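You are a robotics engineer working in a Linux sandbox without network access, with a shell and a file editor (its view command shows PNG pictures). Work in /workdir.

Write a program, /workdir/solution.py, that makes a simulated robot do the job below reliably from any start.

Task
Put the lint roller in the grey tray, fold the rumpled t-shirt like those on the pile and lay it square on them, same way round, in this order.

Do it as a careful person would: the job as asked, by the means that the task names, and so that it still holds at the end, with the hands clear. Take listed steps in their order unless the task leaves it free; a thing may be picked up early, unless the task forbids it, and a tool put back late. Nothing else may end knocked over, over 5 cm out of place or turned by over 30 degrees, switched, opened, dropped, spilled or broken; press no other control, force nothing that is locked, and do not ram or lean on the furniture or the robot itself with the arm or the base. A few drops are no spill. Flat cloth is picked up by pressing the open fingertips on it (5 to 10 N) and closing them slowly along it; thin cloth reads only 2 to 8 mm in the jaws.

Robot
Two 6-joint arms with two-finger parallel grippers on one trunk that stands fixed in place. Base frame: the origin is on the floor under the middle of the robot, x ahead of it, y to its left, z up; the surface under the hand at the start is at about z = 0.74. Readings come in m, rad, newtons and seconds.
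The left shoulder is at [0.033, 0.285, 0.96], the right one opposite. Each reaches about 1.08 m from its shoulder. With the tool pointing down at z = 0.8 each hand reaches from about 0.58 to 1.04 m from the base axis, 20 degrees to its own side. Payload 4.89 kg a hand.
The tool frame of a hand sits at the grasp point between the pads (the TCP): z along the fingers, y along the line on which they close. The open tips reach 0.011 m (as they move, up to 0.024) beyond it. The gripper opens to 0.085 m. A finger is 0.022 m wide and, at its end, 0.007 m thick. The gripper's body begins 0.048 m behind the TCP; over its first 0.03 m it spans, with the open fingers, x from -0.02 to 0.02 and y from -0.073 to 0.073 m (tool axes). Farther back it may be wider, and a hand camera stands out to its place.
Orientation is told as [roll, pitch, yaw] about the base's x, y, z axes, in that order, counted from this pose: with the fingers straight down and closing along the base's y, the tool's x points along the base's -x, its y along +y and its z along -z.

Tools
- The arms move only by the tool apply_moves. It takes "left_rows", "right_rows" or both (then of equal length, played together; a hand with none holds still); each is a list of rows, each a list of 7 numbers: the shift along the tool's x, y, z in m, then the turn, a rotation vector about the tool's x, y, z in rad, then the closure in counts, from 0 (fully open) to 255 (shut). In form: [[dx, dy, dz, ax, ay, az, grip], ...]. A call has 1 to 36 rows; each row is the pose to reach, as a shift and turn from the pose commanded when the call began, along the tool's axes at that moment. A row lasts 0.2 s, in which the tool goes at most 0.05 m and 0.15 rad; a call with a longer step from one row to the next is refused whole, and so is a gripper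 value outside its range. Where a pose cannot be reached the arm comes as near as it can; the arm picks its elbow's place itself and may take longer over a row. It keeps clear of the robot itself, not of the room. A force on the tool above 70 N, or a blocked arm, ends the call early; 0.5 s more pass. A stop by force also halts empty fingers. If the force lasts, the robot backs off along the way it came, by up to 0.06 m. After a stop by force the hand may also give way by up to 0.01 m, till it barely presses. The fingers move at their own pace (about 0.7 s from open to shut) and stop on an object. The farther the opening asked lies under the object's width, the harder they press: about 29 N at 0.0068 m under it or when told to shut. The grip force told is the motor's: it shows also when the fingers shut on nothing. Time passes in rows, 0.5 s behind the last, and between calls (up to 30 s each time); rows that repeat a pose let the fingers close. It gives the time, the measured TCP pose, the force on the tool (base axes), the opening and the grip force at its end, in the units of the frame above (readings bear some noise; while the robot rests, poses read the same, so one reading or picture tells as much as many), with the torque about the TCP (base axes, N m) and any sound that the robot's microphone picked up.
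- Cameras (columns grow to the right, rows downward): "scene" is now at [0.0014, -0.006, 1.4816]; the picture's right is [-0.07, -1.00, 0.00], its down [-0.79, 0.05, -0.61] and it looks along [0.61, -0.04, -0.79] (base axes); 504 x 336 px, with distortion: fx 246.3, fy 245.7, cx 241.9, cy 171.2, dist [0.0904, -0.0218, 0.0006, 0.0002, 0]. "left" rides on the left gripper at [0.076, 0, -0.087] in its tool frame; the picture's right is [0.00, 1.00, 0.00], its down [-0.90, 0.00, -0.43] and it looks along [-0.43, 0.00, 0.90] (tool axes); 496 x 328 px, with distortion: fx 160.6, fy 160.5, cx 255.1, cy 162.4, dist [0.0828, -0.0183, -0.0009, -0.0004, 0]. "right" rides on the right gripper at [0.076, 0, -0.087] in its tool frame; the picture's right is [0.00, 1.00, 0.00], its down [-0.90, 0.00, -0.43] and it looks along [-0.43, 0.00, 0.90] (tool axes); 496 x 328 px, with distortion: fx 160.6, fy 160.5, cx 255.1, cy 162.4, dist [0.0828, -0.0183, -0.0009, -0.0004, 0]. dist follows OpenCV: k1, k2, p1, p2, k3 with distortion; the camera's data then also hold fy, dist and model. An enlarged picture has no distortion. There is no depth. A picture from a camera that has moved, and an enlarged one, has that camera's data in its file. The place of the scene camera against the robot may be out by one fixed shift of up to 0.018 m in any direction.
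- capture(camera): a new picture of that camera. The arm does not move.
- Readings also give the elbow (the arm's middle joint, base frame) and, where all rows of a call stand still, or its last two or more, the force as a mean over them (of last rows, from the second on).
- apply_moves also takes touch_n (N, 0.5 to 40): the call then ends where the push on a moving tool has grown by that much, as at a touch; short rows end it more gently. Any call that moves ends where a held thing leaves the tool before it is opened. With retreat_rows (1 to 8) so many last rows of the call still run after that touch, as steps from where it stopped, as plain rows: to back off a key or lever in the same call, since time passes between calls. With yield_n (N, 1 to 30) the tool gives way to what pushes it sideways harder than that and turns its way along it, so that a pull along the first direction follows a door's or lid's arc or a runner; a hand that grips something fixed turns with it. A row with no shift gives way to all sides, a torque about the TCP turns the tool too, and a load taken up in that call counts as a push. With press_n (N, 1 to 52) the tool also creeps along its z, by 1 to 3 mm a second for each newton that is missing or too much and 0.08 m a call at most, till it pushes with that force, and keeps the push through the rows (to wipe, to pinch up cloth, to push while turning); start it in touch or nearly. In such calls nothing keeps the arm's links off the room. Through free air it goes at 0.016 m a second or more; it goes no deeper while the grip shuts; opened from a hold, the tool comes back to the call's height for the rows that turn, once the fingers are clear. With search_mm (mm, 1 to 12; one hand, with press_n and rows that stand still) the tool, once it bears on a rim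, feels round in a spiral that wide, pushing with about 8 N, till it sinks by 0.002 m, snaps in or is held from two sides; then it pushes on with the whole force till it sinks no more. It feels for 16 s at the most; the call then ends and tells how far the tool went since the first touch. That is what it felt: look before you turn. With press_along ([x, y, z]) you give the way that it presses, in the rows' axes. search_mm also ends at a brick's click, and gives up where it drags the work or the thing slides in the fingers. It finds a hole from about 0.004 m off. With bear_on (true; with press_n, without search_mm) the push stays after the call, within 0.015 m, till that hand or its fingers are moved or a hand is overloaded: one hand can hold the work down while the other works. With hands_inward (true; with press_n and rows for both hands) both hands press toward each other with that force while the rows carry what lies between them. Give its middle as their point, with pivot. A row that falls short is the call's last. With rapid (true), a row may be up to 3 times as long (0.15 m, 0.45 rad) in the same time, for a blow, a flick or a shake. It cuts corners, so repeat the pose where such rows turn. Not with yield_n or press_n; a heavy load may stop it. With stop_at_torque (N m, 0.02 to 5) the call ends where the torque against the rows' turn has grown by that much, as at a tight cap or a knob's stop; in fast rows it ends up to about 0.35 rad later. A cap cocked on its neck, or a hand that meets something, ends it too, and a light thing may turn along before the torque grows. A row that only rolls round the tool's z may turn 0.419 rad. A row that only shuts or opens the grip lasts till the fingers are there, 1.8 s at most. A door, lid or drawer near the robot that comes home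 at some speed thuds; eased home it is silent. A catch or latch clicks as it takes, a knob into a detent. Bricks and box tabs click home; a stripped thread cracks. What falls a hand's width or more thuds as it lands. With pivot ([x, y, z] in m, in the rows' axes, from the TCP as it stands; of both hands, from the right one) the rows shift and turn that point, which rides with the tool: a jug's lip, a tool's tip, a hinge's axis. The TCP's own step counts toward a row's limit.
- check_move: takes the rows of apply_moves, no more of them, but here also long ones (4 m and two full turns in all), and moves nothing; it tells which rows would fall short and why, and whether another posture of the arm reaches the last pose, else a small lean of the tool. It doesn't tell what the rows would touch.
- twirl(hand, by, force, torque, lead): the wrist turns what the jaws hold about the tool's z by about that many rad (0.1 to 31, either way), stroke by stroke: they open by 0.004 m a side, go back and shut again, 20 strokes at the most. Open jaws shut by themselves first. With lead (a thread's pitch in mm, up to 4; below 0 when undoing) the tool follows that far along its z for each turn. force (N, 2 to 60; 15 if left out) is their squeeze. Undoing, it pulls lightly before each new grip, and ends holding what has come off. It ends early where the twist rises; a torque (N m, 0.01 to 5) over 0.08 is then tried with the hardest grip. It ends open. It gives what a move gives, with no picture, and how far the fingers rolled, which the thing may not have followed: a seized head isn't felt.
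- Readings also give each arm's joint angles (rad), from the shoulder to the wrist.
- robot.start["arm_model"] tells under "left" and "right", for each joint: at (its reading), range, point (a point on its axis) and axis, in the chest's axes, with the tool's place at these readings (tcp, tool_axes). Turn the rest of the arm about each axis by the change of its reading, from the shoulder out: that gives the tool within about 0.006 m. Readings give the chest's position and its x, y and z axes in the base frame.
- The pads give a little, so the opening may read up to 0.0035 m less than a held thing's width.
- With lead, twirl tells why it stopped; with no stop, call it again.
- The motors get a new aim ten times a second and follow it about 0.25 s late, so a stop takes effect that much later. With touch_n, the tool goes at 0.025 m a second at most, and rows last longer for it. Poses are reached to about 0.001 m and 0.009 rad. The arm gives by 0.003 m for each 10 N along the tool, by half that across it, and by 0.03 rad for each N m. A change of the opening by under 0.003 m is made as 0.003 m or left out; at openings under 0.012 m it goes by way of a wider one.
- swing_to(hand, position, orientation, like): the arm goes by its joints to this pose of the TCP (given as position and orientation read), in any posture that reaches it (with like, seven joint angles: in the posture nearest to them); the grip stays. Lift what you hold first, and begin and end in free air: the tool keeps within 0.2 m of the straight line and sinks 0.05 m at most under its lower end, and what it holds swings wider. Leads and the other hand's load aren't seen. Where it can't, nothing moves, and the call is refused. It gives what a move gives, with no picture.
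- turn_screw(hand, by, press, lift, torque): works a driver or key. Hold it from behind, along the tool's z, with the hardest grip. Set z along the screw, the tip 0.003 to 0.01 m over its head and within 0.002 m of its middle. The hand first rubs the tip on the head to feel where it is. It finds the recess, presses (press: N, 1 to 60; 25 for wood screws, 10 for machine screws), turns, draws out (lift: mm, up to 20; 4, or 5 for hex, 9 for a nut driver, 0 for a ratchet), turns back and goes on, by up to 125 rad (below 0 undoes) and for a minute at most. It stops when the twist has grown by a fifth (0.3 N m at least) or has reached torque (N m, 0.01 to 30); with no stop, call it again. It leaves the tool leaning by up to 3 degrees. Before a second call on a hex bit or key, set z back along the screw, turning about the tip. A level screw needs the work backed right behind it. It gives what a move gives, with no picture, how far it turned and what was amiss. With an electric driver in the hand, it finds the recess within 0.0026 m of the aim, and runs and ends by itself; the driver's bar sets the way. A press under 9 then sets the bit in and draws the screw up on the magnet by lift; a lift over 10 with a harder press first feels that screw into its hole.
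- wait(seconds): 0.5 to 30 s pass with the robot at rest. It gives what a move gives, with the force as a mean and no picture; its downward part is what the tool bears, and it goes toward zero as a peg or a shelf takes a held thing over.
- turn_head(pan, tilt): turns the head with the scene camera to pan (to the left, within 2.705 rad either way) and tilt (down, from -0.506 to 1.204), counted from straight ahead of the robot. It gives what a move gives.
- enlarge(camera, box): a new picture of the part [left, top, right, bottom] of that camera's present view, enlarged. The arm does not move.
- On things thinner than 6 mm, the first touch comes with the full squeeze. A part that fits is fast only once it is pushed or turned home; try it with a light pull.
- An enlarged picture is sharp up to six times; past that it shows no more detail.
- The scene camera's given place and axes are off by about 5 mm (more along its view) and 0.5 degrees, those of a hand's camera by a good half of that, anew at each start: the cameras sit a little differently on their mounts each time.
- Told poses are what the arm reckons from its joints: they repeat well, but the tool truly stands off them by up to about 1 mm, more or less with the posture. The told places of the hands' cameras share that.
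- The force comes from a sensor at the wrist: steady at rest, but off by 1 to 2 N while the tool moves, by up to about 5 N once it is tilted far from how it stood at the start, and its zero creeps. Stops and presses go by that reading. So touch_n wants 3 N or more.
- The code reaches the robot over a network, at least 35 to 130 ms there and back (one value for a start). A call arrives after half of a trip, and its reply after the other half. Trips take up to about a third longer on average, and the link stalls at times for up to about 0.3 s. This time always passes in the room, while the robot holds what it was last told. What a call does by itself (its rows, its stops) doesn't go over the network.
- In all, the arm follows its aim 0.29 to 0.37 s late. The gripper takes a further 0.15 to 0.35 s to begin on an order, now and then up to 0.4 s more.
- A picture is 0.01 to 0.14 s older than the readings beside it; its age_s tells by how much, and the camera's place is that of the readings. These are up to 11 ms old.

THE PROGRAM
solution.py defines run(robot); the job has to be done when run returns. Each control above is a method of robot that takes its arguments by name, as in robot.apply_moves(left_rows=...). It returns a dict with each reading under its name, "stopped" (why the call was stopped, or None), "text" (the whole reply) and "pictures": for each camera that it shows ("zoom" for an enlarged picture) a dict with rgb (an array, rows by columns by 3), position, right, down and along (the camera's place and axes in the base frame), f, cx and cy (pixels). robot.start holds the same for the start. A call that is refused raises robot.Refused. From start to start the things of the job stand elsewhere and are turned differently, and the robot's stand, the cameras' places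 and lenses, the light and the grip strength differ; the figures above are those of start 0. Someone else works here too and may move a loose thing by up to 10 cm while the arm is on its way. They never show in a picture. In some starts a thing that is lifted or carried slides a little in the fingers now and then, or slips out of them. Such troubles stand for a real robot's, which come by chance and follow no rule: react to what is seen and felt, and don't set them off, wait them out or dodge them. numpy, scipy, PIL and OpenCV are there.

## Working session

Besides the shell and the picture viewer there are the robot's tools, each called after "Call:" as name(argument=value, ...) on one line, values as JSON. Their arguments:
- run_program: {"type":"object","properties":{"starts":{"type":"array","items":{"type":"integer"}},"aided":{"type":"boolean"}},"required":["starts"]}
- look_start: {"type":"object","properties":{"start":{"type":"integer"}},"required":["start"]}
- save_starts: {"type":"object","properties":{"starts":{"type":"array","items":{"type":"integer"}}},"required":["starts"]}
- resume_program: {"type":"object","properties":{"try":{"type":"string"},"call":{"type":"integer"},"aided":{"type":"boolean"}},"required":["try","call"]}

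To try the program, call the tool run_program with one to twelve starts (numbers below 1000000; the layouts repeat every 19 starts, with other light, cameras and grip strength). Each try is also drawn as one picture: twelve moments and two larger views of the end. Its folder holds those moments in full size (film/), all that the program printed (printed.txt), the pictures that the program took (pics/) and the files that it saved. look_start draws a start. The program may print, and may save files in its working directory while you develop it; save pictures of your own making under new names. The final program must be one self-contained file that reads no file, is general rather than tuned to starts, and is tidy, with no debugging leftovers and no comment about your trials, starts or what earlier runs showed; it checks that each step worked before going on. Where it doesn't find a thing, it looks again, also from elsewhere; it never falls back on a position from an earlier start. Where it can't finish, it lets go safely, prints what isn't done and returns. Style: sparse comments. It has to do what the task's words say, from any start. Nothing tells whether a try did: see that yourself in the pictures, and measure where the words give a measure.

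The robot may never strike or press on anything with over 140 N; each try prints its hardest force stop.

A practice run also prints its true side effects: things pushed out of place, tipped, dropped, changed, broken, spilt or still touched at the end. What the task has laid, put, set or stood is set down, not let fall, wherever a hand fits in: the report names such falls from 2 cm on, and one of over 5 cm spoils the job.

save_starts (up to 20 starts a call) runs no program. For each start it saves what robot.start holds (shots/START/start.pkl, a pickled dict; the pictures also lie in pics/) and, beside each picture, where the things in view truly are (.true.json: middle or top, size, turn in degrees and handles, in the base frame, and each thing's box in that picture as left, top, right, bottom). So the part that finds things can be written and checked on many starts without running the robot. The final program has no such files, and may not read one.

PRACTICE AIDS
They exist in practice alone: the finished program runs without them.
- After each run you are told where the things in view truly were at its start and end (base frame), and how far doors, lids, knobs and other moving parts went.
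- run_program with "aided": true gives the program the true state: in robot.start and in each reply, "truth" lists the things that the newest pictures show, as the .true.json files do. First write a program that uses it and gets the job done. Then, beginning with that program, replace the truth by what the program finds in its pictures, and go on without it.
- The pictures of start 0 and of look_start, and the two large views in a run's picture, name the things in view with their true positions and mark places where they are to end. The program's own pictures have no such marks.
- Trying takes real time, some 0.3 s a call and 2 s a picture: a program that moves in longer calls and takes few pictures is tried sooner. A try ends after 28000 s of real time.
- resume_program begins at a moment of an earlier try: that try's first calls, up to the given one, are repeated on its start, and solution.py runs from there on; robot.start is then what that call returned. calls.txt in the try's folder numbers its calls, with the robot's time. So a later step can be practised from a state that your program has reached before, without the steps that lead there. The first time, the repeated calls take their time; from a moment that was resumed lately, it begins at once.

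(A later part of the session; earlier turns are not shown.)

```bash
cd /workdir && cat src/f_cloth.py dev/e7.py dev/e5.py dev/e6.py
```

```text
class ClothJob(Job):
    """Ways to take, hang and lay cloth."""

    INWARD = {'left': -np.pi / 2, 'right': np.pi / 2}

    def stance(self, h, xy, yaw, z):
        """The pose whose shut fingertips touch that place, as near to the yaw and upright as reach allows."""
        arm = self.hands.arm[h]
        radial = heading(xy - arm.base[:2])
        for turn in np.linspace(0, wrap(radial - yaw, np.pi), 10):
            for lean in np.arange(0, 0.66, 0.05):
                R = tool(yaw + turn, lean * np.sign(np.cos(yaw + turn - radial)))
                p = at(xy - 0.008 * R[:2, 2], z + fingertip_depth(R, SHUT))
                if all(arm.reaches(p + dz * UP, R) for dz in (0, 0.08)):
                    return p, R
        raise Trouble(f'the {h} hand cannot reach {np.round(xy, 2)}')

    def furthest(self, h, y, z, lean):
        """The greatest x that the hand reaches with no more than that lean."""
        for x in np.arange(1.15, 0.3, -0.01):
            if self.hands.arm[h].lean_to_reach(np.array([x, y, z]), tool(self.INWARD[h]), lean) is not None:
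                return x
        return 0.3

    def pinch(self, grips, opening, span=0.05, hover=0.08, z=None, firm=5.0):
        """Press on the cloth and gather it. The jaws stop short of shut: a full squeeze knots the layers."""
        hands = self.hands
        poses = {h: self.stance(h, np.array(xy), yaw, self.z if z is None else z) for h, (xy, yaw) in grips.items()}

        def pressing(width, raised=0.0):
            rise = tip_length(width) - tip_length(SHUT) + raised
            return {h: Goal(p + rise * UP, opening=width) for h, (p, _) in poses.items()}
        self.go(Leg({h: Goal(p + hover * UP, R, span) for h, (p, R) in poses.items()}, FAST))
        self.go(Leg(pressing(span, 0.02)), Leg(pressing(span), 0.01))
        widths = np.linspace(span, opening, 1 + int(round((span - opening) / 0.009)))[1:]
        self.go(*[Leg(pressing(width)) for width in widths[:-1]], Leg(pressing(opening, 0.0015)),
                Leg(pressing(opening, 0.004)))
        for _ in range(4):
            note('pinch', {h: (grips[h][0], 1000 * hands.opening[h], 1000 * hands.gap(h), hands.squeeze(h), hands.force(h)[2]) for h in grips}) #D
            loose = [h for h in grips if hands.squeeze(h) < firm and hands.opening[h] > 0.004]
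            if not loose:
                break
            self.go(Leg({h: Goal(hands.p[h] + 0.0012 * UP, opening=hands.opening[h] - 0.0034) for h in loose}))
        self.go(Leg({h: Goal(hands.p[h] + 0.05 * UP) for h in grips}, 0.025))
        self.check_hold(*grips)

    def check_hold(self, *which):
        hands = self.hands
        note('hold', {h: (1000 * hands.gap(h), hands.squeeze(h)) for h in which}) #D
        for h in which:
            if hands.squeeze(h) < 1.5 or hands.gap(h) < 0.0008:
                raise Trouble(f'the {h} hand does not hold the shirt')

    def abreast(self, x, y, z, apart, pace=0.048):
        return Leg({h: Goal((x, y + SIDE[h] * apart / 2, z), tool(self.INWARD[h])) for h in HANDS}, pace)

    def tauten(self, x, y, z, apart, tension, most):
        """Draw the hands apart till the cloth between them pulls with that force; returns their distance."""
        hands = self.hands
        self.go(self.abreast(x, y, z, apart))
        slack = hands.force('right')[1] - hands.force('left')[1]
        while apart < most:
            apart += 0.025
            self.go(self.abreast(x, y, z, apart))
            pull = (hands.force('right')[1] - hands.force('left')[1] - slack) / 2
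            note('taut', apart, pull, hands.squeeze('left'), hands.squeeze('right')) #D
            if pull > tension:
                return apart
        raise Trouble('the shirt does not come taut between the hands')

    def let_go(self, direction, height=0.1):
        """Open a little and stroke the held edge down flat."""
        p = dict(self.hands.p)
        step = at(direction, 0)
        self.go(Leg({h: Goal(p[h] + 0.012 * step + 0.002 * UP, opening=0.03) for h in HANDS}, rows=3),
                Leg({h: Goal(p[h] + 0.05 * step + 0.004 * UP) for h in HANDS}, 0.02),
                Leg({h: Goal(p[h] + 0.03 * step + height * UP) for h in HANDS}))

    def overlook(self, centre, height=0.42):
        """Both hands' pictures from above that place."""
        goals = {h: self.over(h, (centre[0], centre[1] + 0.17 * SIDE[h]), height) for h in HANDS}
        for h in HANDS:
            goals[h].R = tool(self.INWARD[h])
        self.go(Leg(goals, FAST))
        return [self.picture(h) for h in HANDS]

    def free(self, margin=0.02):
        grid = self.grid
        return self.on_table(grid, 0.004) & ~grid.fill(self.pile.corners(margin)) & ~grid.fill(self.tray.corners(0.005))

    def shirt_mask(self, pictures):
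        """Where every picture that shows a place shows cloth there."""
        grid, free = self.grid, self.free()
        tops = [Map(grid, [picture], self.z + 0.004) for picture in pictures]
        cloth = [top.cloth(free) for top in tops]
        mask = np.any(cloth, 0) & ~np.any([top.seen & ~c for top, c in zip(tops, cloth)], 0)
        save('top', Map(grid, pictures, self.z + 0.004).rgb) #D
        parts = grid.blobs(mask, 0.004)
        if not parts:
            raise Trouble('the shirt is not in sight')
        return ndimage.binary_fill_holes(parts[0])

    def grip_at(self, h, mask, tip, inset=0.018):
        """A place just inside a tip of the outline, and the yaw that closes across the tip."""
        points = self.grid.xy[mask]
        inward = unit(points[np.linalg.norm(points - tip, axis=1) < 0.05].mean(0) - tip)
        middle = 0.5 * self.INWARD[h]
        return tip + inset * inward, middle + wrap(heading(inward) - middle, np.pi)

    def sharpest_tip(self, mask):
        grid = self.grid
        outline = grid.outline(mask)
        body = grid.morph(mask, cv2.MORPH_OPEN, 0.03)
        beyond = ndimage.distance_transform_edt(~body)[tuple(np.int32(np.round(grid.pixels(outline))).T[::-1])]
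        score = beyond * grid.cell + 0.15 * np.linalg.norm(outline - grid.xy[mask].mean(0), axis=1)
        return outline[np.argmax(score)]

    def take_lowest(self, h):
        """Hang the shirt from this hand, trail its lower end on the table and take that with the other."""
        other, hands = OTHER[h], self.hands
        x, y = max(self.table[0] + 0.16, 0.55), self.middle - 0.1 * SIDE[h]
        while hands.arm[h].lean_to_reach(np.array([x, y, self.z + 0.84]), tool()) is None:
            y += 0.02 * SIDE[h]
        self.go(Leg({h: Goal(at(hands.p[h], self.z + 0.3))}),
                Leg({h: Goal((x, y, self.z + 0.84), tool()), other: self.rest(other)}), Leg({h: Goal()}, rows=2))
        self.check_hold(h)
        self.picture('scene'); note('hang', hands.p[h], true_shirt() and (true_shirt()['own_corners'], true_shirt()['neck'])) #D
        self.go(Leg({h: Goal((x, y + 0.44 * SIDE[h], self.z + 0.42)), other: self.over(other, (x + 0.04, y - 0.02 * SIDE[h]), 0.3)}))
        mask = self.shirt_mask([self.picture(other)])
        outline = self.grid.outline(mask)
        outline = outline[(outline[:, 1] - hands.p[h][1]) * SIDE[h] < 0]
        tip = outline[np.argmax(np.linalg.norm(outline - hands.p[h][:2], axis=1))]
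        note('tip', tip, true_shirt() and (true_shirt()['own_corners'], true_shirt()['neck'])) #D
        self.pinch({other: self.grip_at(other, mask, tip)}, 0.0085)

    def put_down(self, h):
        """This hand lays its end down and lets go, while the other holds on."""
        hands = self.hands
        y = hands.p[OTHER[h]][1] + 0.35 * SIDE[h]
        self.go(Leg({h: Goal((hands.p[h][0], y, self.z + 0.1))}), Leg({h: Goal(at((hands.p[h][0], y), self.z + 0.09), opening=0.05)}, rows=2),
                Leg({h: Goal((hands.p[h][0], y + 0.05 * SIDE[h], self.z + 0.25))}))

    def lay_out(self, length, depth):
        """Stretch the shirt between the hands and drag it away from the robot onto the table."""
        hands = self.hands
        near, far = self.table[:2]
        y, low = self.middle, self.z + 0.04
        end = min([near + depth + 0.1, far - 0.15] + [self.furthest(h, y + SIDE[h] * length / 2, low, 0.5) - 0.05 for h in HANDS])
        begin, high = max(end - depth - 0.1, 0.32), self.z + depth + 0.1
        x = max(begin, near + 0.05)
        self.go(Leg({h: Goal(at(hands.p[h], max(hands.p[h][2], self.z + 0.25))) for h in HANDS}))
        apart = self.tauten(x, y, high, length - 0.1, 1.6, length + 0.15)
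        self.picture('scene'); note('hang2', apart, true_shirt() and (true_shirt()['own_corners'], true_shirt()['neck'])) #D
        self.go(self.abreast(begin, y, high - 0.06, apart), self.abreast(end - 0.12, y, self.z + 0.11, apart),
                self.abreast(end, y, low + 0.015, apart - 0.005, 0.03), self.abreast(end, y, low, apart - 0.025))
        self.check_hold(*HANDS)
        held = {h: hands.p[h][:2].copy() for h in HANDS}
        self.let_go((1, 0))
        return held
def run(robot):
    job = ClothJob(robot); H = job.hands
    job.survey(); job.measure_pile(); job.stow_roller()
    job.slide_tray(np.array([0, 0.17]))
    near, far, right, left = job.table
    y0, y1 = job.pile.corners()[:, 1].max(), job.tray.centre[1] - 0.06
    job.middle = (y0 + y1) / 2
    note('gap', y0, y1, 'table', job.table)
    mask = job.shirt_mask(job.overlook((near + 0.2, job.middle)))
    tip = job.sharpest_tip(mask); note('tip', tip, true_shirt()['own_corners'])
    job.go(Leg(right=job.rest('right'), pace=FAST))
    job.pinch({'left': job.grip_at('left', mask, tip)}, 0.012, hover=0.17)
    job.take_lowest('left')
    job.put_down('left')
    job.take_lowest('right')
    held = job.lay_out(0.70, 0.42); note('held', held)
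    mask = job.shirt_mask(job.overlook((held['left'][0] - 0.2, job.middle)))
    t = true_shirt(); note('truth', t['own_corners'], t['neck'], t['lies_open'], t['top_z'])
    o = job.grid.outline(mask)
    A = o[np.argmax(o @ [0.3, 1])]
    d = np.linalg.norm(o - A, axis=1); c = o[abs(d - 0.575) < 0.01]; S = c[np.argmin(c[:, 0])]
    note('pair', A, S)
    ga, gs = job.grip_at('left', mask, A, 0.022), job.grip_at('right', mask, S, 0.02)
    job.pinch({'left': ga, 'right': gs}, 0.0085)
    held = job.lay_out(0.56, 0.55); note('held', held)
    mask = job.shirt_mask(job.overlook((held['left'][0] - 0.25, job.middle)))
    t = true_shirt(); note('truth', t['own_corners'], t['neck'], t['lies_open'], t['top_z'])
    job.picture('scene')
RESUME = '006'
def run(robot):
    job = Job(robot); H = job.hands
    job.survey(); job.measure_pile(); robot.skip(H)
    V = NUMBER % 4; note('variant', V)
    z = job.z; low = z + 0.0245
    g1, g2 = [(0, 0), (0.005, 0.009), (0.0035, 0.005), (0.007, 0.012)][V]
    yaw = {'left': -np.pi / 2, 'right': np.pi / 2} if V < 2 else {'left': 0.0, 'right': 0.0}
    a, b = np.array([0.873, 0.205]), np.array([0.815, -0.38]); d = norm(a - b); ym = -0.07
    pinch(job, {'left': (a, yaw['left']), 'right': (b, yaw['right'])}, grip=g1)
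    d -= 0.005 if V < 2 else 0.045
    def both(x, h, **k): return Leg({s: Goal((x, ym + SIDE[s] * d / 2, h), tool(yaw[s])) for s in HANDS}, **k)
    xf = 0.55
    job.go(Leg(left=Goal(at(a, z + 0.1)), right=Goal(at(b, z + 0.1)), pace=0.03)); gaps(job, 'lifted')
    job.go(both(xf + 0.2, low + 0.48), Leg(left=Goal(), rows=2)); gaps(job, 'hanging')
    job.picture('scene'); t = true_shirt(); note('hang', t['own_corners'], t['neck'])
    job.go(both(xf - 0.02, low + 0.26, pace=0.035)); job.picture('scene')
    job.go(both(xf + 0.25, low + 0.03, pace=0.035), both(xf + 0.27, low + 0.006, pace=0.02)); gaps(job, 'laid'); job.picture('scene')
    if V < 2:
        job.go(Leg({s: Goal(H.p[s] + (0.012, 0, 0.002), opening=0.03) for s in HANDS}, rows=3), Leg({s: Goal(H.p[s] + (0.06, 0, 0.004)) for s in HANDS}, 0.02))
    else:
        job.go(Leg({s: Goal(H.p[s] - 0.004 * UP) for s in HANDS}), Leg({s: Goal(H.p[s] - 0.007 * UP, opening=0.06) for s in HANDS}, rows=5))
    job.go(Leg({s: Goal(H.p[s] + 0.1 * UP) for s in HANDS}))
    job.go(Leg({s: job.over(s, (xf + 0.12, ym + SIDE[s] * 0.17), 0.36) for s in HANDS}, FAST))
    top = look(job, HANDS, 'strip')
    for s in HANDS: close_up(job, s, (xf + 0.14, ym + SIDE[s] * 0.18), (0.2, 0.22), 'strip_' + s)
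    grid = job.grid
    mask = top.cloth(job.on_table(grid) & (abs(grid.xy[..., 1] - ym + 0.02) < 0.04))
    xs = grid.xy[mask][:, 0]; x0, x1 = xs.min(), xs.max(); note('strip', x0, x1)
    ym -= 0.0; pile = job.pile; pz = job.pile_z + 0.0245
    if V == 2:
        job.go(Leg(left=job.rest('left'), pace=FAST))
        c = np.array([(x0 + x1) / 2, ym])
        pinch(job, {'right': (c, 0.0)}, span=0.08, grip=g2, press=-0.002)
        job.go(Leg(right=Goal(at(c, low + 0.43)))); gaps(job, 'hanging'); job.picture('scene')
        R = tool(np.pi / 2)
        job.go(Leg(right=Goal(at(pile.place(0.2, 0), pz + 0.36), R)), Leg(right=Goal(), rows=2)); job.picture('scene')
        job.go(Leg(right=Goal(at(pile.place(-0.14, 0), pz + 0.03)), pace=0.035), Leg(right=Goal(at(pile.place(-0.16, 0), pz + 0.012)), pace=0.02))
        job.go(Leg(right=Goal(H.p['right'] + (-0.012, 0, 0.002), opening=0.03), rows=3), Leg(right=Goal(H.p['right'] + (-0.06, 0, 0.004)), pace=0.02), Leg(right=Goal(H.p['right'] + (-0.06, 0, 0.15))))
    else:
        a, b = np.array([x1 - 0.02, ym]), np.array([x0 + 0.02, ym]); w = norm(a - b)
        pinch(job, {'left': (a, np.pi * 0), 'right': (b, 0.0)}, grip=g2, press=-0.002)
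        job.go(Leg(left=Goal(at(a, low + 0.38)), right=Goal(at(b, low + 0.38)))); gaps(job, 'hanging'); job.picture('scene')
        c = (a + b) / 2
        target = Box((0.62, -0.2), 0.35, 0.28, 0.0)
        pz = low - 0.006
        def pair(c, ang, h, **k): return Leg({s: Goal(at(c + SIDE[s] * w / 2 * along(ang), h), tool(ang - (0 if s == 'left' else 0))) for s in HANDS}, **k)
        job.go(*[pair(c + u * (np.array([0.65, -0.25]) - c), u * np.pi / 2, pz + 0.38) for u in (0.25, 0.5, 0.75, 1.0)]); gaps(job, 'turned'); job.picture('scene')
        ang = target.yaw + np.pi / 2
        job.go(pair(target.place(0.19, 0.0), ang, pz + 0.34), Leg(left=Goal(), rows=2)); job.picture('scene')
        job.go(pair(target.place(-0.14, 0), ang, pz + 0.04, pace=0.035), pair(target.place(-0.16, 0), ang, pz + 0.018, pace=0.02)); gaps(job, 'laid')
        job.go(Leg({s: Goal(H.p[s] + (-0.012, 0, 0.002), opening=0.035) for s in HANDS}, rows=3), Leg({s: Goal(H.p[s] + (-0.06, 0, 0.004)) for s in HANDS}, 0.02), Leg({s: Goal(H.p[s] + (-0.06, 0, 0.15)) for s in HANDS}))
        pile = target
    job.go(Leg(left=job.rest('left'), right=job.over('right', pile.centre, 0.42), pace=FAST))
    look(job, ['right'], 'end', 0.05); close_up(job, 'right', pile.centre, (0.25, 0.22), 'package', pz)
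    if V == 3:
        pile = job.pile; R = tool(pile.yaw + np.pi / 2)
        q = pile.place(0, -0.14 - 0.04)
        job.go(Leg(right=Goal(at(q, z + 0.15), R, OPEN), pace=FAST), Leg(right=Goal(at(q, z + 0.016))))
        job.go(Leg(right=Goal(at(pile.place(0, -0.08), z + 0.016)), pace=0.01), touch_n=25); gaps(job, 'pushed')
        job.go(Leg(right=Goal(H.p['right'] + (0, -0.02, 0.0))), Leg(right=job.over('right', pile.centre, 0.42)))
        job.picture('right')
def run(robot):
    job = Job(robot); H = job.hands
    job.survey(); job.measure_pile(); job.stow_roller()
    z = job.z; pile = job.pile; R = tool(pile.yaw + np.pi / 2)
    for sign in (1, -1):
        q = pile.place(0, -sign * (0.14 + 0.04))
        job.go(Leg(right=Goal(at(q, z + 0.15), R, OPEN), pace=FAST), Leg(right=Goal(at(q, z + 0.016))))
        for k in range(1, 5):
            job.go(Leg(right=Goal(at(q + sign * k * 0.03 * across(along(pile.yaw)), z + 0.016)), pace=0.01), touch_n=30); gaps(job, 'pushed')
            if H.now['stopped']: break
        job.go(Leg(right=Goal(H.p['right'] + (0, -sign * 0.02, 0.0))), Leg(right=Goal(H.p['right'] + (0, -sign * 0.02, 0.15))), Leg(right=job.over('right', pile.centre, 0.42)))
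        o = robot.capture(camera='right')
        T = [t for t in o['truth'] if t['name'].startswith('folded')]
        note([(t['centre'], t['yaw']) for t in T]); pile.centre = pile.centre + np.array(T[0]['centre'][:2]) * [0, 1] - pile.centre * [0, 1]
        if START != 12: break
```

```bash
cd /workdir && cat dev/harness.py dev/build.py dev/x.py dev/fake.py dev/t6.py dev/lib.py dev/mont.py dev/show.sh
```

```text
import time as _time, pickle as _pickle, traceback as _tb
_T0 = _time.time()
_LOG = open('log.txt', 'a')
_STATE = {'n': 0, 'truth': None}
def _fmt(v):
    if isinstance(v, (float, np.floating)): return '%.4g' % v if abs(v) > 10 else '%.3f' % v
    if isinstance(v, (np.ndarray, tuple, list)): return '[' + ' '.join(_fmt(x) for x in v) + ']'
    if isinstance(v, dict): return '{' + ', '.join(f'{k}:{_fmt(x)}' for k, x in v.items()) + '}'
    return str(v)
def note(*a): _LOG.write('# ' + ' '.join(_fmt(x) for x in a) + '\n'); _LOG.flush()
def save(name, im, flip=True):
    im = np.dstack([np.uint8(im) * 255] * 3) if im.ndim == 2 else im
    cv2.imwrite('d%03d_%s.png' % (_STATE['n'], name), np.ascontiguousarray(im[::-1, ::-1, ::-1] if flip else im[:, :, ::-1]))
def true_shirt(): return _STATE['truth']
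def keep(name, obj): _pickle.dump(obj, open('k%03d_%s.pkl' % (_STATE['n'], name), 'wb'))
class Proxy:
    def __init__(s, robot):
        s._r = robot; s.start = robot.start; s.Refused = robot.Refused; s._f = open('replies.pkl', 'ab'); s._old = []
        if robot.start['clock'] > 0:
            import glob, os, re
            number = re.search(r'start(\d+)', os.getcwd()).group(1)
            for d in sorted(glob.glob('/workdir/runs/%s_start%s' % (globals().get('RESUME', '*'), number))):
                if os.path.abspath(d) == os.getcwd(): continue
                old = []
                with open(d + '/replies.pkl', 'rb') as f:
                    while True:
                        try: old.append(_pickle.load(f))
                        except Exception: break
                hit = [int(l.split()[0]) for l in open(d + '/calls.txt') if l[:1].isdigit() and abs(float(l.split()[1]) - robot.start['clock']) < 0.051]
                if hit: s._old = old[:hit[-1] + 1]; break
            note('resumed', d, len(s._old) - 1, robot.start['clock'])
            s.start = s._replayed()
        else: s._store('start', {}, robot.start)
    def _replayed(s):
        r = s._old.pop(0); _pickle.dump(r, s._f); s._f.flush(); _STATE['n'] = r[0]; o = dict(r[3])
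        for t in o.get('truth') or []:
            if t['name'] == 'blue work t-shirt': _STATE['truth'] = t
        o['pictures'] = {c: dict(p, rgb=cv2.imdecode(p['rgb'], 1)) for c, p in o['pictures'].items()}
        return o
    def skip(s, hands):
        while s._old:
            o = s._replayed()
            if 'left_position' in o: hands.now = o
        for h in HANDS:
            hands.sync(h); hands.wanted[h] = hands.R[h]; hands.opening[h] = hands.gap(h) if hands.gap(h) > 0.015 else SHUT
    def _store(s, name, kw, o):
        for t in o.get('truth') or []:
            if t['name'] == 'blue work t-shirt': _STATE['truth'] = t
        d = dict(o)
        d['pictures'] = {c: dict(p, rgb=cv2.imencode('.png', np.asarray(p['rgb'], np.uint8), [cv2.IMWRITE_PNG_COMPRESSION, 1])[1]) for c, p in (o.get('pictures') or {}).items()}
        _pickle.dump((_STATE['n'], name, kw, d), s._f); s._f.flush()
    def __getattr__(s, name):
        f = getattr(s._r, name)
        def call(**kw):
            if s._old:
                if s._old[0][1] != name: raise RuntimeError('replay differs at %d: %s for %s' % (s._old[0][0], name, s._old[0][1]))
                return s._replayed()
            _STATE['n'] += 1
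            try: o = f(**kw)
            except Exception as e:
                note('REFUSED', name, e); raise
            s._store(name, kw, o)
            if 'left_position' in o:
                rows = len(kw.get('left_rows') or kw.get('right_rows') or [])
                _LOG.write('%d %s%s r%.0f t%.1f %s %s\n' % (_STATE['n'], name[:5], rows, _time.time() - _T0, o['clock'], ' '.join('%s%s F%s o%.1f' % (h[0].upper(), _fmt(o[h + '_position']), _fmt([str(x) for x in o[h + '_force']]), 1000 * o[h + '_opening']) for h in HANDS if h + '_rows' in kw), (o['stopped'] or '')[:100]))
                for l in o['text'].split('\n'):
                    if (':' not in l[:26] and 'allow a turn' not in l and not l.startswith('stopped')) or 'sound' in l: _LOG.write('   !! ' + l[:200] + '\n')
                _LOG.flush()
            return o
        return call
_run = run
def run(robot):
    try: _run(Proxy(robot))
    except Exception:
        note('CRASH', _tb.format_exc())
    note('end real', _time.time() - _T0, 'cpu', _time.process_time())
import sys,glob
src=''.join(open(f).read() for f in sorted(glob.glob('/workdir/src/*.py')))
if len(sys.argv)>1 and sys.argv[1]=='final':
    src=''.join(l for l in src.splitlines(True) if not l.rstrip().endswith('#D'))
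else:
    for f in sys.argv[1:]: src+='\n'+open(f).read()
    src+='\n'+open('/workdir/dev/harness.py').read()
compile(src,'solution.py','exec')
open('/workdir/solution.py','w').write(src)
import os, re
START = int(re.search(r'start(\d+)', os.getcwd()).group(1)) if 'start' in os.getcwd() else 0

def stance(job, h, xy, yaw, z):
    arm = job.hands.arm[h]
    radial = heading(np.asarray(xy) - arm.base[:2])
    yaw = radial if yaw is None else yaw
    for turn in np.linspace(0, wrap(radial - yaw, np.pi), 7):
        for lean in np.arange(0, 0.66, 0.05):
            R = tool(yaw + turn, lean * np.sign(np.cos(yaw + turn - radial)))
            p = at(xy - 0.008 * R[:2, 2], z + fingertip_depth(R, SHUT))
            if all(arm.reaches(p + dz * UP, R) for dz in (0, 0.06)):
                return p, R
    raise Trouble(f'the {h} hand cannot reach {np.round(xy, 2)}')


NUMBER = int(re.search(r'runs/(\d+)', os.getcwd()).group(1)) if 'runs/' in os.getcwd() else 0
def pinch(job, grips, span=0.06, press=0.0, z=None, clear=0.08, grip=SHUT):
    H = job.hands
    z = job.z if z is None else z
    P = {h: stance(job, h, np.array(xy), yaw, z) for h, (xy, yaw) in grips.items()}
    rise = tip_length(SHUT) - tip_length(span)
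    job.go(Leg({h: Goal(p + clear * UP, R, span) for h, (p, R) in P.items()}, FAST))
    job.go(Leg({h: Goal(p + 0.015 * UP) for h, (p, R) in P.items()}),
           Leg({h: Goal(p - (rise + press) * UP) for h, (p, R) in P.items()}, 0.009))
    f0 = {h: H.force(h)[2] for h in P}
    steps = np.linspace(span, grip, 2 + int(span / 0.01))[1:]
    job.go(*[Leg({h: Goal(p + (tip_length(o) - tip_length(SHUT) - press + 0.0012 * (o < 0.012)) * UP, opening=o) for h, (p, R) in P.items()}) for o in steps])
    note('pinch', {h: (grips[h][0], f0[h], H.force(h)[2], 1000 * H.gap(h)) for h in P})
    return P

def gaps(job, name):
    note(name, {h: (1000 * job.hands.gap(h), job.hands.now[h + '_finger_force'], job.hands.force(h)) for h in HANDS})

def look(job, cams=HANDS, name='top', z=0.004):
    pics = [job.picture(c) for c in cams]
    top = Map(job.grid, pics, job.z + z)
    save(name, top.rgb)
    t = true_shirt()
    if t: note('truth', t['own_corners'], t['neck'], t['lies_open'], t['top_z'])
    return top

def close_up(job, h, xy, half, name, z=0.75):
    pic = job.picture(h)
    sharp = job.enlarged(h, pic, [at(np.array(xy) + np.array(half) * s, z) for s in ((1, 1), (1, -1), (-1, 1), (-1, -1))])
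    g = Grid(np.array(xy) - half, np.array(xy) + half, 0.001)
    save(name, g.view(sharp, z)[0])
"""Kinematic dry run: catches crashes and reach trouble; pictures are redrawn from a flat top view of a saved run."""
exec(open('/workdir/dev/lib.py').read())
class Refused(Exception): pass
class Fake:
    Refused=Refused
    def __init__(s, st, scene):
        s.start=st; s.H=Hands(types.SimpleNamespace(start=st)); s.clock=0; s.scene=scene
        s.p=dict(s.H.p); s.R=dict(s.H.R); s.o={h:OPEN for h in HANDS}; s.calls=0
    def reply(s,**k):
        o={'clock':s.clock,'stopped':None,'text':'','pictures':{}}
        for h in HANDS:
            o[h+'_position']=list(s.p[h]); o[h+'_orientation']=list(Rotation.from_matrix(s.R[h]@DOWNWARD.T).as_euler('xyz')); o[h+'_force']=[0,-SIDE[h]*max(0,60*(norm(s.p['left']-s.p['right'])-getattr(s,'taut',0.5))),0]; o[h+'_finger_force']=8; o[h+'_opening']=max(s.o[h],0.004)
        o.update(k); return o
    def apply_moves(s,rapid=False,touch_n=None,**kw):
        s.calls+=1; k={}
        for h in HANDS:
            rows=kw.get(h+'_rows')
            if rows is None: continue
            assert 1<=len(rows)<=36
            p0,R0=s.p[h],s.R[h]; lp,lR=p0,R0
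            for r in rows:
                p=p0+R0@r[:3]; R=R0@rotation(r[3:6]); m=3 if rapid else 1
                if norm(p-lp)>0.05*m+1e-6 or norm(rotvec(lR.T@R))>0.15*m+1e-6: raise Refused('long step')
                if s.H.arm[h].solve(p,R) is None: print('   UNREACHABLE row',h,np.round(p,3))
                lp,lR=p,R
                if touch_n and p[2]<(0.764 if h=='left' else 0.802): k={'stopped':'as was asked'}; break
            s.p[h],s.R[h],s.o[h]=lp,lR,OPEN*(1-r[6]/255); n=len(rows)
        s.clock+=0.5+0.2*n
        return s.reply(**k)
    def cam(s,c):
        pic=dict(s.start['pictures'][c])
        if c!='scene':
            p,R=s.p[c],s.R[c]; pic.update(position=p+R@[0.076,0,-0.087],right=R@[0,1,0],down=R@unit([-.9,0,-.43]),along=R@unit([-.43,0,.9]))
        return pic
    def draw(s,pic,shape):
        v,u=np.indices(shape); d=((u-pic['cx'])/pic['f'])[...,None]*pic['right']+((v-pic['cy'])/pic['f'])[...,None]*pic['down']+np.array(pic['along'])
        t=(0.75-pic['position'][2])/np.minimum(d[...,2],-1e-3); xy=np.array(pic['position'][:2])+t[...,None]*d[...,:2]
        grid,rgb=s.scene(s)
        return dict(pic,dist=None,fy=pic['f'],rgb=cv2.remap(rgb,np.float32(grid.pixels(xy)),None,cv2.INTER_LINEAR,borderValue=(90,90,90)))
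    def capture(s,camera):
        pic=s.cam(camera); return s.reply(pictures={camera:s.draw(pic,pic['rgb'].shape[:2])})
    def enlarge(s,camera,box):
        pic=s.cam(camera); k=500/max(box[2]-box[0],box[3]-box[1]); pic.update(f=pic['f']*k,cx=(pic['cx']-box[0])*k,cy=(pic['cy']-box[1])*k)
        return s.reply(pictures={'zoom':s.draw(pic,(int(k*(box[3]-box[1])),int(k*(box[2]-box[0]))))})
    def turn_head(s,**k): return s.reply()
    def wait(s,seconds): s.clock+=seconds; return s.reply()
exec(open('/workdir/dev/fake.py').read())
exec(open(sys.argv[1]).read())
import traceback
for i,pc in ((0,(.617,-.577)),(1,(.852,-.692)),(6,(.456,-.548)),(9,(.645,-.085)),(14,(.699,-.605))):
    T=truth(i); tx,ty=T['grey tray']['centre'][:2]; g=Grid((0,-1.4),(1.6,1.4),0.003)
    r=T['lint roller']; c=np.array(r['centre'][:2]); rb=Box(c,.217,.05,heading(c-np.array(r['handles'][0][:2])))
    S={'poly':Box(T['blue work t-shirt']['centre'][:2],.2,.2,0.7).corners()}
    def scene(s):
        im=np.full(g.shape+(3,),90,np.uint8)
        im[g.fill(Box((tx+.16,ty-.4),.75,1.3,0).corners())]=(190,150,95)
        im[g.fill(Box((tx,ty),.3,.12,0).corners())]=(150,150,150)
        im[g.fill(Box(pc,.34,.28,0).corners())]=(60,80,110)
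        for h in HANDS:
            if s.o[h]<0.015 and s.p[h][2]>1.1: S['poly']=Box(s.p[h][:2]-[0,SIDE[h]*.2],.1,.4,0).corners()
        im[g.fill(S['poly'])]=(60,80,110)
        if s.calls<12:
            im[g.fill(Box(rb.place(.055,0),.105,.05,rb.yaw).corners())]=(220,220,220); im[g.fill(Box(c,.217,.022,rb.yaw).corners())]=(220,220,220)
        return g,im
    _lay=ClothJob.lay_out
    def lay(self,length,depth):
        f.taut=length-0.02; held=_lay(self,length,depth); a,b=held['left'],held['right']; S['poly']=np.array([a,b,a+[-.4,-.42],a+[-.35,-.3]]); print('held',a,b); return held
    ClothJob.lay_out=lay
    true_shirt=lambda: dict(T['blue work t-shirt'])
    f=Fake(start(i),scene); print('=====',i)
    try: run(f)
    except Exception: traceback.print_exc(limit=-3,file=sys.stdout)
    ClothJob.lay_out=_lay
    print('clock',f.clock,f.calls)
import pickle,time,types,glob,sys,json,os
sys.path.insert(0,'/workdir/dev')
from mont import mont
for f in sorted(glob.glob('/workdir/src/*.py')): exec(compile(open(f).read(),f,'exec'))
def start(i): return pickle.load(open(f'/workdir/shots/{i}/start.pkl','rb'))
def truth(i):
    d={}
    for c in ('scene','left','right'):
        for t in json.load(open(f'/workdir/shots/{i}/pics/000_{c}.true.json'))['things']:
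            if 'centre' in t and not (t['name'].startswith('folded') and t['centre'][2]<0.76): d[t['name']]=t
    return d
def show(im):
    return np.ascontiguousarray(im[::-1,::-1,::-1] if im.ndim==3 else np.dstack([np.uint8(im[::-1,::-1])*(255 if im.dtype==bool else 1)]*3))
def note(*a): print('#',*[np.round(x,3) if isinstance(x,(float,np.ndarray,np.floating)) else x for x in a])
def save(*a,**k): pass
def keep(*a,**k): pass
def replies(d):
    out=[]
    with open(d+'/replies.pkl','rb') as f:
        while True:
            try: out.append(pickle.load(f))
            except Exception: break
    return out
def pics_of(d, want=None):
    """labelled pictures of a run: list of (n, camera, picture, reading, truth)"""
    R=replies(d); st=R[0][3]; H=Hands(types.SimpleNamespace(start=st)); cast={}; out=[]
    for n,name,kw,o in R:
        if 'left_position' in o: H.now=o
        for c,p in o['pictures'].items():
            cam=kw.get('camera',c)
            if want is not None and n not in want and n>0: continue
            p=dict(p,rgb=cv2.imdecode(p['rgb'],1),doubt=float(cam=='scene')); p['hidden']=robot_mask(p,H)
            if cam not in cast: cast[cam]=colour_cast([p])
            p['cast']=cast[cam]
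            t=[t for t in o.get('truth') or [] if t['name']=='blue work t-shirt']
            out.append((n,cam,p,H.now,t[0] if t else None))
    return out
import sys,cv2,numpy as np,glob,os
def mont(files,out,cols=3,w=504,h=336):
    ims=[]
    for f in files:
        im=cv2.imread(f) if isinstance(f,str) else f
        s=min(w/im.shape[1],h/im.shape[0]); im=cv2.resize(im,None,fx=s,fy=s,interpolation=cv2.INTER_CUBIC if s>1 else cv2.INTER_AREA)
        c=np.zeros((h,w,3),np.uint8); c[:min(h,im.shape[0]),:min(w,im.shape[1])]=im[:h,:w]
        if isinstance(f,str): cv2.putText(c,os.path.basename(f)[:-4],(3,16),0,0.5,(0,255,255),1)
        ims.append(c)
    while len(ims)%cols: ims.append(ims[0]*0)
    cv2.imwrite(out,np.vstack([np.hstack(ims[i:i+cols]) for i in range(0,len(ims),cols)]))
if __name__=='__main__':
    cols=int(sys.argv[1]); w=int(sys.argv[2])
    mont(sys.argv[3:],'/workdir/v/m.png',cols,w,w*2//3)
#!/bin/bash
# show.sh RUN pattern : logs of a batch
cd /workdir; date
for d in $(ls -d runs/$1*); do echo "== $d"; grep -E "${2:-^#|!!}" $d/log.txt | cut -c1-${3:-200}; done
```

```bash
cd /workdir && python3 dev/build.py dev/e7.py && df -h . | tail -1 && du -sh runs
```

```text
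/dev/vda        252G  1.7G   80G   3% /
280M	runs
```

Call:
run_program(starts=[0,1,2,3,5,6,8,9,12,14,15,17], aided=true)

```text
start 0: the program ran to its end; ended at 53 s after 35 calls; force stops 0; side effects: ww tray was pushed out of place; ww tee is still touched; picture: runs/011_start0/film.png
truly, at the start (base frame, m): lint roller middle [0.689, -0.331, 0.766], turned -161.0 degrees; grey tray top [0.535, 0.2, 0.744], turned 0.0 degrees; blue work t-shirt middle [0.496, -0.105, 0.781], its own corners (two of the hem, then the upper outer ends) [[0.36, -0.061, 0.742], [0.496, -0.086, 0.741], [0.41, -0.182, 0.743], [0.426, -0.026, 0.741]], the middle of its top edge [0.636, -0.114, 0.749], 13% lying open; grey tray middle [0.535, 0.2, 0.755], turned 0.0 degrees; folded blue t-shirt middle [0.617, -0.577, 0.769], turned -92.0 degrees; folded blue t-shirt middle [0.634, -0.576, 0.749], turned -95.0 degrees
truly, at the end (base frame, m): lint roller middle [0.607, 0.348, 0.776], turned 173.0 degrees; blue work t-shirt middle [0.497, -0.105, 0.78], its own corners (two of the hem, then the upper outer ends) [[0.36, -0.061, 0.742], [0.496, -0.087, 0.741], [0.41, -0.182, 0.743], [0.426, -0.026, 0.741]], the middle of its top edge [0.636, -0.122, 0.753], 13% lying open; folded blue t-shirt middle [0.617, -0.577, 0.769], turned -92.0 degrees; folded blue t-shirt middle [0.634, -0.576, 0.749], turned -95.0 degrees

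start 1: the program ran to its end; ended at 58 s after 44 calls; force stops 0; side effects: ww tray was pushed out of place; ww tee is still touched; picture: runs/011_start1/film.png
truly, at the start (base frame, m): lint roller middle [0.811, -0.42, 0.766], turned 7.0 degrees; grey tray top [0.785, 0.15, 0.744], turned 0.0 degrees; blue work t-shirt middle [0.728, -0.142, 0.781], its own corners (two of the hem, then the upper outer ends) [[0.601, -0.076, 0.742], [0.731, -0.124, 0.741], [0.63, -0.203, 0.743], [0.673, -0.052, 0.741]], the middle of its top edge [0.865, -0.174, 0.749], 13% lying open; grey tray middle [0.785, 0.15, 0.755], turned 0.0 degrees
truly, at the end (base frame, m): lint roller middle [0.775, 0.278, 0.77], turned 0.0 degrees; blue work t-shirt middle [0.731, -0.143, 0.778], its own corners (two of the hem, then the upper outer ends) [[0.601, -0.076, 0.742], [0.731, -0.124, 0.741], [0.63, -0.204, 0.743], [0.673, -0.052, 0.741]], the middle of its top edge [0.872, -0.179, 0.749], 14% lying open

start 2: the program ran to its end; ended at 66 s after 39 calls; force stops 0; side effects: ww tray was pushed out of place; ww tee is still touched; picture: runs/011_start2/film.png
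truly, at the start (base frame, m): lint roller middle [0.65, 0.101, 0.766], turned -21.0 degrees; grey tray top [0.635, 0.7, 0.744], turned 0.0 degrees; blue work t-shirt middle [0.643, 0.406, 0.781], its own corners (two of the hem, then the upper outer ends) [[0.533, 0.496, 0.742], [0.65, 0.423, 0.741], [0.535, 0.366, 0.743], [0.608, 0.504, 0.741]], the middle of its top edge [0.77, 0.346, 0.749], 13% lying open; folded blue t-shirt middle [0.672, -0.168, 0.769], turned -88.0 degrees; folded blue t-shirt middle [0.689, -0.162, 0.749], turned -91.0 degrees; grey tray middle [0.635, 0.7, 0.755], turned 0.0 degrees
truly, at the end (base frame, m): lint roller middle [0.625, 0.845, 0.77], turned 0.0 degrees; blue work t-shirt middle [0.564, 0.69, 0.912], its own corners (two of the hem, then the upper outer ends) [[0.517, 0.528, 0.742], [0.604, 0.53, 0.742], [0.568, 0.75, 0.841], [0.551, 0.798, 0.834]], the middle of its top edge [0.62, 0.729, 1.137], 14% lying open; grey tray middle [0.636, 0.86, 0.755], turned 0.0 degrees

start 3: the program ran to its end; ended at 20 s after 17 calls; force stops 0; side effects: lint roller was let fall 4 cm into its place; picture: runs/011_start3/film.png
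truly, at the start (base frame, m): lint roller middle [0.685, -0.221, 0.766], turned 8.0 degrees; grey tray top [0.585, 0.35, 0.744], turned 0.0 degrees; blue work t-shirt middle [0.539, 0.032, 0.781], its own corners (two of the hem, then the upper outer ends) [[0.415, 0.104, 0.742], [0.543, 0.05, 0.741], [0.439, -0.025, 0.743], [0.488, 0.124, 0.741]], the middle of its top edge [0.674, -0.006, 0.749], 13% lying open; grey tray middle [0.585, 0.35, 0.755], turned 0.0 degrees; folded blue t-shirt middle [0.652, -0.481, 0.769], turned -95.0 degrees
truly, at the end (base frame, m): lint roller middle [0.714, -0.231, 0.766], turned 7.0 degrees; blue work t-shirt middle [0.539, 0.032, 0.781], its own corners (two of the hem, then the upper outer ends) [[0.415, 0.104, 0.742], [0.543, 0.05, 0.741], [0.439, -0.025, 0.743], [0.488, 0.124, 0.741]], the middle of its top edge [0.674, -0.006, 0.749], 13% lying open; folded blue t-shirt middle [0.652, -0.481, 0.769], turned -95.0 degrees; folded blue t-shirt middle [0.668, -0.484, 0.749], turned -98.0 degrees

start 5: the program ran to its end; ended at 55 s after 35 calls; force stops 0; side effects: ww tray was pushed out of place; ww tee is still touched; picture: runs/011_start5/film.png
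truly, at the start (base frame, m): lint roller middle [0.789, -0.33, 0.766], turned -22.0 degrees; grey tray top [0.635, 0.2, 0.744], turned 0.0 degrees; blue work t-shirt middle [0.665, -0.124, 0.781], its own corners (two of the hem, then the upper outer ends) [[0.56, -0.028, 0.742], [0.673, -0.107, 0.741], [0.555, -0.158, 0.743], [0.635, -0.023, 0.741]], the middle of its top edge [0.789, -0.19, 0.749], 13% lying open; grey tray middle [0.635, 0.2, 0.755], turned 0.0 degrees
truly, at the end (base frame, m): lint roller middle [0.708, -0.352, 0.766], turned 22.0 degrees; blue work t-shirt middle [0.667, -0.125, 0.779], its own corners (two of the hem, then the upper outer ends) [[0.56, -0.028, 0.742], [0.673, -0.108, 0.741], [0.555, -0.159, 0.743], [0.635, -0.023, 0.741]], the middle of its top edge [0.794, -0.196, 0.748], 13% lying open

start 6: the program ran to its end; ended at 167 s after 93 calls; force stops 0; side effects: ww tray was pushed out of place; picture: runs/011_start6/film.png
truly, at the start (base frame, m): lint roller middle [0.5, -0.269, 0.766], turned 17.0 degrees; grey tray top [0.435, 0.3, 0.744], turned 0.0 degrees; blue work t-shirt middle [0.417, 0.005, 0.781], its own corners (two of the hem, then the upper outer ends) [[0.275, -0.008, 0.742], [0.41, 0.022, 0.741], [0.369, -0.099, 0.743], [0.322, 0.051, 0.741]], the middle of its top edge [0.549, 0.053, 0.749], 13% lying open; grey tray middle [0.435, 0.3, 0.755], turned 0.0 degrees
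truly, at the end (base frame, m): lint roller middle [0.429, 0.461, 0.77], turned 0.0 degrees; grey tray top [0.435, 0.465, 0.744], turned 0.0 degrees; blue work t-shirt middle [0.627, -0.046, 0.746], its own corners (two of the hem, then the upper outer ends) [[0.844, 0.298, 0.745], [0.533, 0.194, 0.76], [0.321, -0.171, 0.741], [0.774, -0.254, 0.754]], the middle of its top edge [0.595, -0.338, 0.742], 74% lying open

start 8: the program ran to its end; ended at 173 s after 96 calls; force stops 0; side effects: ww tray was pushed out of place; picture: runs/011_start8/film.png
truly, at the start (base frame, m): lint roller middle [0.515, -0.277, 0.766], turned 6.0 degrees; grey tray top [0.485, 0.25, 0.744], turned 0.0 degrees; blue work t-shirt middle [0.498, -0.065, 0.781], its own corners (two of the hem, then the upper outer ends) [[0.356, -0.074, 0.742], [0.491, -0.048, 0.741], [0.446, -0.168, 0.743], [0.404, -0.017, 0.741]], the middle of its top edge [0.632, -0.021, 0.749], 13% lying open; grey tray middle [0.485, 0.25, 0.755], turned 0.0 degrees
truly, at the end (base frame, m): lint roller middle [0.478, 0.386, 0.77], turned 0.0 degrees; grey tray top [0.485, 0.411, 0.744], turned 0.0 degrees; blue work t-shirt middle [0.682, -0.085, 0.745], its own corners (two of the hem, then the upper outer ends) [[0.921, 0.247, 0.752], [0.571, 0.273, 0.754], [0.42, -0.197, 0.741], [0.845, -0.308, 0.753]], the middle of its top edge [0.642, -0.375, 0.742], 81% lying open

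start 9: the program ran to its end; ended at 127 s after 77 calls; force stops 0; side effects: ww tray was pushed out of place; picture: runs/011_start9/film.png
truly, at the start (base frame, m): lint roller middle [0.542, 0.239, 0.766], turned -5.0 degrees; grey tray top [0.585, 0.75, 0.744], turned 0.0 degrees; blue work t-shirt middle [0.565, 0.439, 0.781], its own corners (two of the hem, then the upper outer ends) [[0.425, 0.468, 0.742], [0.563, 0.458, 0.741], [0.488, 0.353, 0.743], [0.488, 0.51, 0.741]], the middle of its top edge [0.705, 0.445, 0.749], 13% lying open; folded blue t-shirt middle [0.645, -0.085, 0.769], turned -88.0 degrees; folded blue t-shirt middle [0.662, -0.079, 0.749], turned -91.0 degrees; grey tray middle [0.585, 0.75, 0.755], turned 0.0 degrees
truly, at the end (base frame, m): lint roller middle [0.581, 0.88, 0.77], turned 0.0 degrees; blue work t-shirt middle [0.742, 0.438, 0.745], its own corners (two of the hem, then the upper outer ends) [[0.89, 0.861, 0.746], [0.593, 0.526, 0.749], [0.916, 0.063, 0.761], [0.436, 0.57, 0.745]], the middle of its top edge [0.586, 0.223, 0.742], 66% lying open; grey tray middle [0.585, 0.91, 0.755], turned 0.0 degrees

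start 12: the program ran to its end; ended at 57 s after 35 calls; force stops 0; side effects: ww tray was pushed out of place; ww tee is still touched; picture: runs/011_start12/film.png
truly, at the start (base frame, m): lint roller middle [0.744, -0.318, 0.766], turned -8.0 degrees; grey tray top [0.585, 0.25, 0.744], turned 0.0 degrees; blue work t-shirt middle [0.529, -0.064, 0.781], its own corners (two of the hem, then the upper outer ends) [[0.399, -0.004, 0.742], [0.532, -0.045, 0.741], [0.434, -0.13, 0.743], [0.47, 0.023, 0.741]], the middle of its top edge [0.667, -0.089, 0.749], 13% lying open; grey tray middle [0.585, 0.25, 0.755], turned 0.0 degrees; folded blue t-shirt middle [0.656, -0.59, 0.769], turned -88.0 degrees; folded blue t-shirt middle [0.673, -0.584, 0.749], turned -91.0 degrees
truly, at the end (base frame, m): lint roller middle [0.578, 0.381, 0.77], turned -1.0 degrees; blue work t-shirt middle [0.531, -0.065, 0.781], its own corners (two of the hem, then the upper outer ends) [[0.399, -0.004, 0.742], [0.532, -0.046, 0.741], [0.435, -0.13, 0.743], [0.47, 0.023, 0.741]], the middle of its top edge [0.67, -0.098, 0.748], 13% lying open; folded blue t-shirt middle [0.656, -0.59, 0.769], turned -88.0 degrees; folded blue t-shirt middle [0.673, -0.584, 0.749], turned -91.0 degrees

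start 14: the program ran to its end; ended at 18 s after 17 calls; force stops 0; side effects: ww roller was dropped, not set down; lint roller was let fall 11 cm into its place; picture: runs/011_start14/film.png
truly, at the start (base frame, m): lint roller middle [0.844, -0.266, 0.766], turned -15.0 degrees; grey tray top [0.685, 0.25, 0.744], turned 0.0 degrees; blue work t-shirt middle [0.636, -0.054, 0.781], its own corners (two of the hem, then the upper outer ends) [[0.496, -0.023, 0.742], [0.634, -0.035, 0.741], [0.558, -0.139, 0.743], [0.559, 0.018, 0.741]], the middle of its top edge [0.776, -0.049, 0.749], 13% lying open; grey tray middle [0.685, 0.25, 0.755], turned 0.0 degrees; folded blue t-shirt middle [0.699, -0.605, 0.769], turned -88.0 degrees; folded blue t-shirt middle [0.716, -0.599, 0.749], turned -90.0 degrees
truly, at the end (base frame, m): lint roller middle [0.846, -0.275, 0.765], turned -17.0 degrees; grey tray top [0.685, 0.25, 0.744], turned 0.0 degrees; blue work t-shirt middle [0.636, -0.054, 0.781], its own corners (two of the hem, then the upper outer ends) [[0.496, -0.023, 0.742], [0.634, -0.035, 0.741], [0.558, -0.139, 0.743], [0.559, 0.018, 0.741]], the middle of its top edge [0.776, -0.049, 0.749], 13% lying open; folded blue t-shirt middle [0.699, -0.605, 0.769], turned -88.0 degrees; folded blue t-shirt middle [0.716, -0.599, 0.749], turned -90.0 degrees

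start 15: the program ran to its end; ended at 172 s after 92 calls; force stops 0; side effects: ww tray was pushed out of place; picture: runs/011_start15/film.png
truly, at the start (base frame, m): lint roller middle [0.696, -0.122, 0.766], turned 18.0 degrees; grey tray top [0.685, 0.45, 0.744], turned 0.0 degrees; blue work t-shirt middle [0.692, 0.06, 0.781], its own corners (two of the hem, then the upper outer ends) [[0.553, 0.092, 0.742], [0.691, 0.079, 0.741], [0.612, -0.024, 0.743], [0.616, 0.133, 0.741]], the middle of its top edge [0.832, 0.063, 0.749], 13% lying open; grey tray middle [0.685, 0.45, 0.755], turned 0.0 degrees
truly, at the end (base frame, m): lint roller middle [0.671, 0.611, 0.77], turned 0.0 degrees; grey tray top [0.685, 0.618, 0.744], turned 0.0 degrees; blue work t-shirt middle [0.792, 0.131, 0.744], its own corners (two of the hem, then the upper outer ends) [[1.002, 0.459, 0.76], [0.657, 0.513, 0.744], [0.442, 0.013, 0.701], [0.931, -0.1, 0.749]], the middle of its top edge [0.752, -0.164, 0.742], 84% lying open

start 17: the program ran to its end; ended at 54 s after 36 calls; force stops 0; side effects: ww tray was pushed out of place; picture: runs/011_start17/film.png
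truly, at the start (base frame, m): lint roller middle [0.594, -0.272, 0.766], turned -169.0 degrees; grey tray top [0.585, 0.25, 0.744], turned 0.0 degrees; blue work t-shirt middle [0.55, -0.038, 0.781], its own corners (two of the hem, then the upper outer ends) [[0.41, -0.009, 0.742], [0.548, -0.02, 0.741], [0.473, -0.124, 0.743], [0.472, 0.033, 0.741]], the middle of its top edge [0.69, -0.031, 0.749], 13% lying open; grey tray middle [0.585, 0.25, 0.755], turned 0.0 degrees; folded blue t-shirt middle [0.606, -0.546, 0.769], turned -91.0 degrees; folded blue t-shirt middle [0.623, -0.544, 0.749], turned -94.0 degrees
truly, at the end (base frame, m): lint roller middle [0.58, 0.419, 0.77], turned -180.0 degrees; blue work t-shirt middle [0.563, -0.039, 0.775], its own corners (two of the hem, then the upper outer ends) [[0.41, -0.009, 0.742], [0.55, -0.019, 0.741], [0.478, -0.127, 0.743], [0.473, 0.033, 0.741]], the middle of its top edge [0.667, -0.028, 0.742], 15% lying open; folded blue t-shirt middle [0.606, -0.546, 0.769], turned -91.0 degrees; folded blue t-shirt middle [0.623, -0.544, 0.749], turned -94.0 degrees
```

```bash
cd /workdir && for s in 0 1 2 3 5 12 14 17; do echo "== $s"; tail -n 14 runs/011_start$s/log.txt | grep -v '^  *File\|^    [a-z_]\|Traceback' | cut -c1-260; done
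```

```text
== 0
         ~~~~^^^^^^^^^^^^^^
    ~~~~~~~~~^^^^^^^^^^^^^^^^^^^^^^^^^^^^^^^^^^^^^^^^^^^^^^^^^^^^^^^^^^^^^
    ~~~~~~~~~~~~~~~^^^^^^^^
<run_path>.Trouble: the left hand does not hold the shirt

# end real 269.3 cpu 1.071
== 1
         ~~~~^^^^^^^^^^^^^^
    ~~~~~~~~~^^^^^^^^^^^^^^^^^^^^^^^^^^^^^^^^^^^^^^^^^^^^^^^^^^^^^^^^^^^^^
    ~~~~~~~~~~~~~~~^^^^^^^^
<run_path>.Trouble: the left hand does not hold the shirt

# end real 286.2 cpu 1.353
== 2
    ~~~~~~~~~~~~~~~^^^^^^^^
    ~~~~~~~~~~^^^^^^^^^^^^^^^^^^^^^^^^^^^^^^^^^^^^^^^^^^^^^^^^^
                ~~~~~~~~~~~^^^^^^^^^^^^^^^^^^^^^^^^^^^^^^^^^^^^^^^^^^^^^^^^^^
<run_path>.Trouble: the right hand cannot reach [0.56 0.51]

# end real 429.8 cpu 1.256
== 3
         ~~~~^^^^^^^^^^^^^^
                                      ~~~~~~~~~~~~~~~^^
    ~~~~~~~^^^^^^^^^^^^^^^^^^^^^^^^^^^^^^^^^
<run_path>.Trouble: stopped in row 5 (left hand): the held thing left the tool; the commanded pose is now the measured one

# end real 38.5 cpu 0.747
== 5
         ~~~~^^^^^^^^^^^^^^
    ~~~~~~~~~^^^^^^^^^^^^^^^^^^^^^^^^^^^^^^^^^^^^^^^^^^^^^^^^^^^^^^^^^^^^^
    ~~~~~~~~~~~~~~~^^^^^^^^
<run_path>.Trouble: the left hand does not hold the shirt

# end real 238.4 cpu 1.038
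== 12
         ~~~~^^^^^^^^^^^^^^
    ~~~~~~~~~^^^^^^^^^^^^^^^^^^^^^^^^^^^^^^^^^^^^^^^^^^^^^^^^^^^^^^^^^^^^^
    ~~~~~~~~~~~~~~~^^^^^^^^
<run_path>.Trouble: the left hand does not hold the shirt

# end real 323 cpu 1.091
== 14
         ~~~~^^^^^^^^^^^^^^
                                      ~~~~~~~~~~~~~~~^^
    ~~~~~~~^^^^^^^^^^^^^^^^^^^^^^^^^^^^^^^^^
<run_path>.Trouble: stopped in row 5 (right hand): the held thing left the tool; the commanded pose is now the measured one

# end real 35.24 cpu 0.804
== 17
         ~~~~^^^^^^^^^^^^^^
    ~~~~~~~~~~~~~~~^^^^^^^^
    ~~~~~~~^^^^^^^^^^^^^^^^^^^^^^^^^^^^^^^^^^^^^^^^^^^^^^
            Leg({h: Goal((x, y, self.z + 0.84), tool()), other: self.rest(other)}), Leg({h: Goal()}, rows=2))
            ^^^^^^^^^^^^^^^^^^^^^^^^^^^^^^^^^^^^^^^^^^^^^^^^^^^^^^^^^^^^^^^^^^^^^^^^^^^^^^^^^^^^^^^^^^^^^^^^^
<run_path>.Trouble: stopped in row 5 (left hand): the held thing left the tool; the commanded pose is now the measured one

# end real 303.1 cpu 1.150
```

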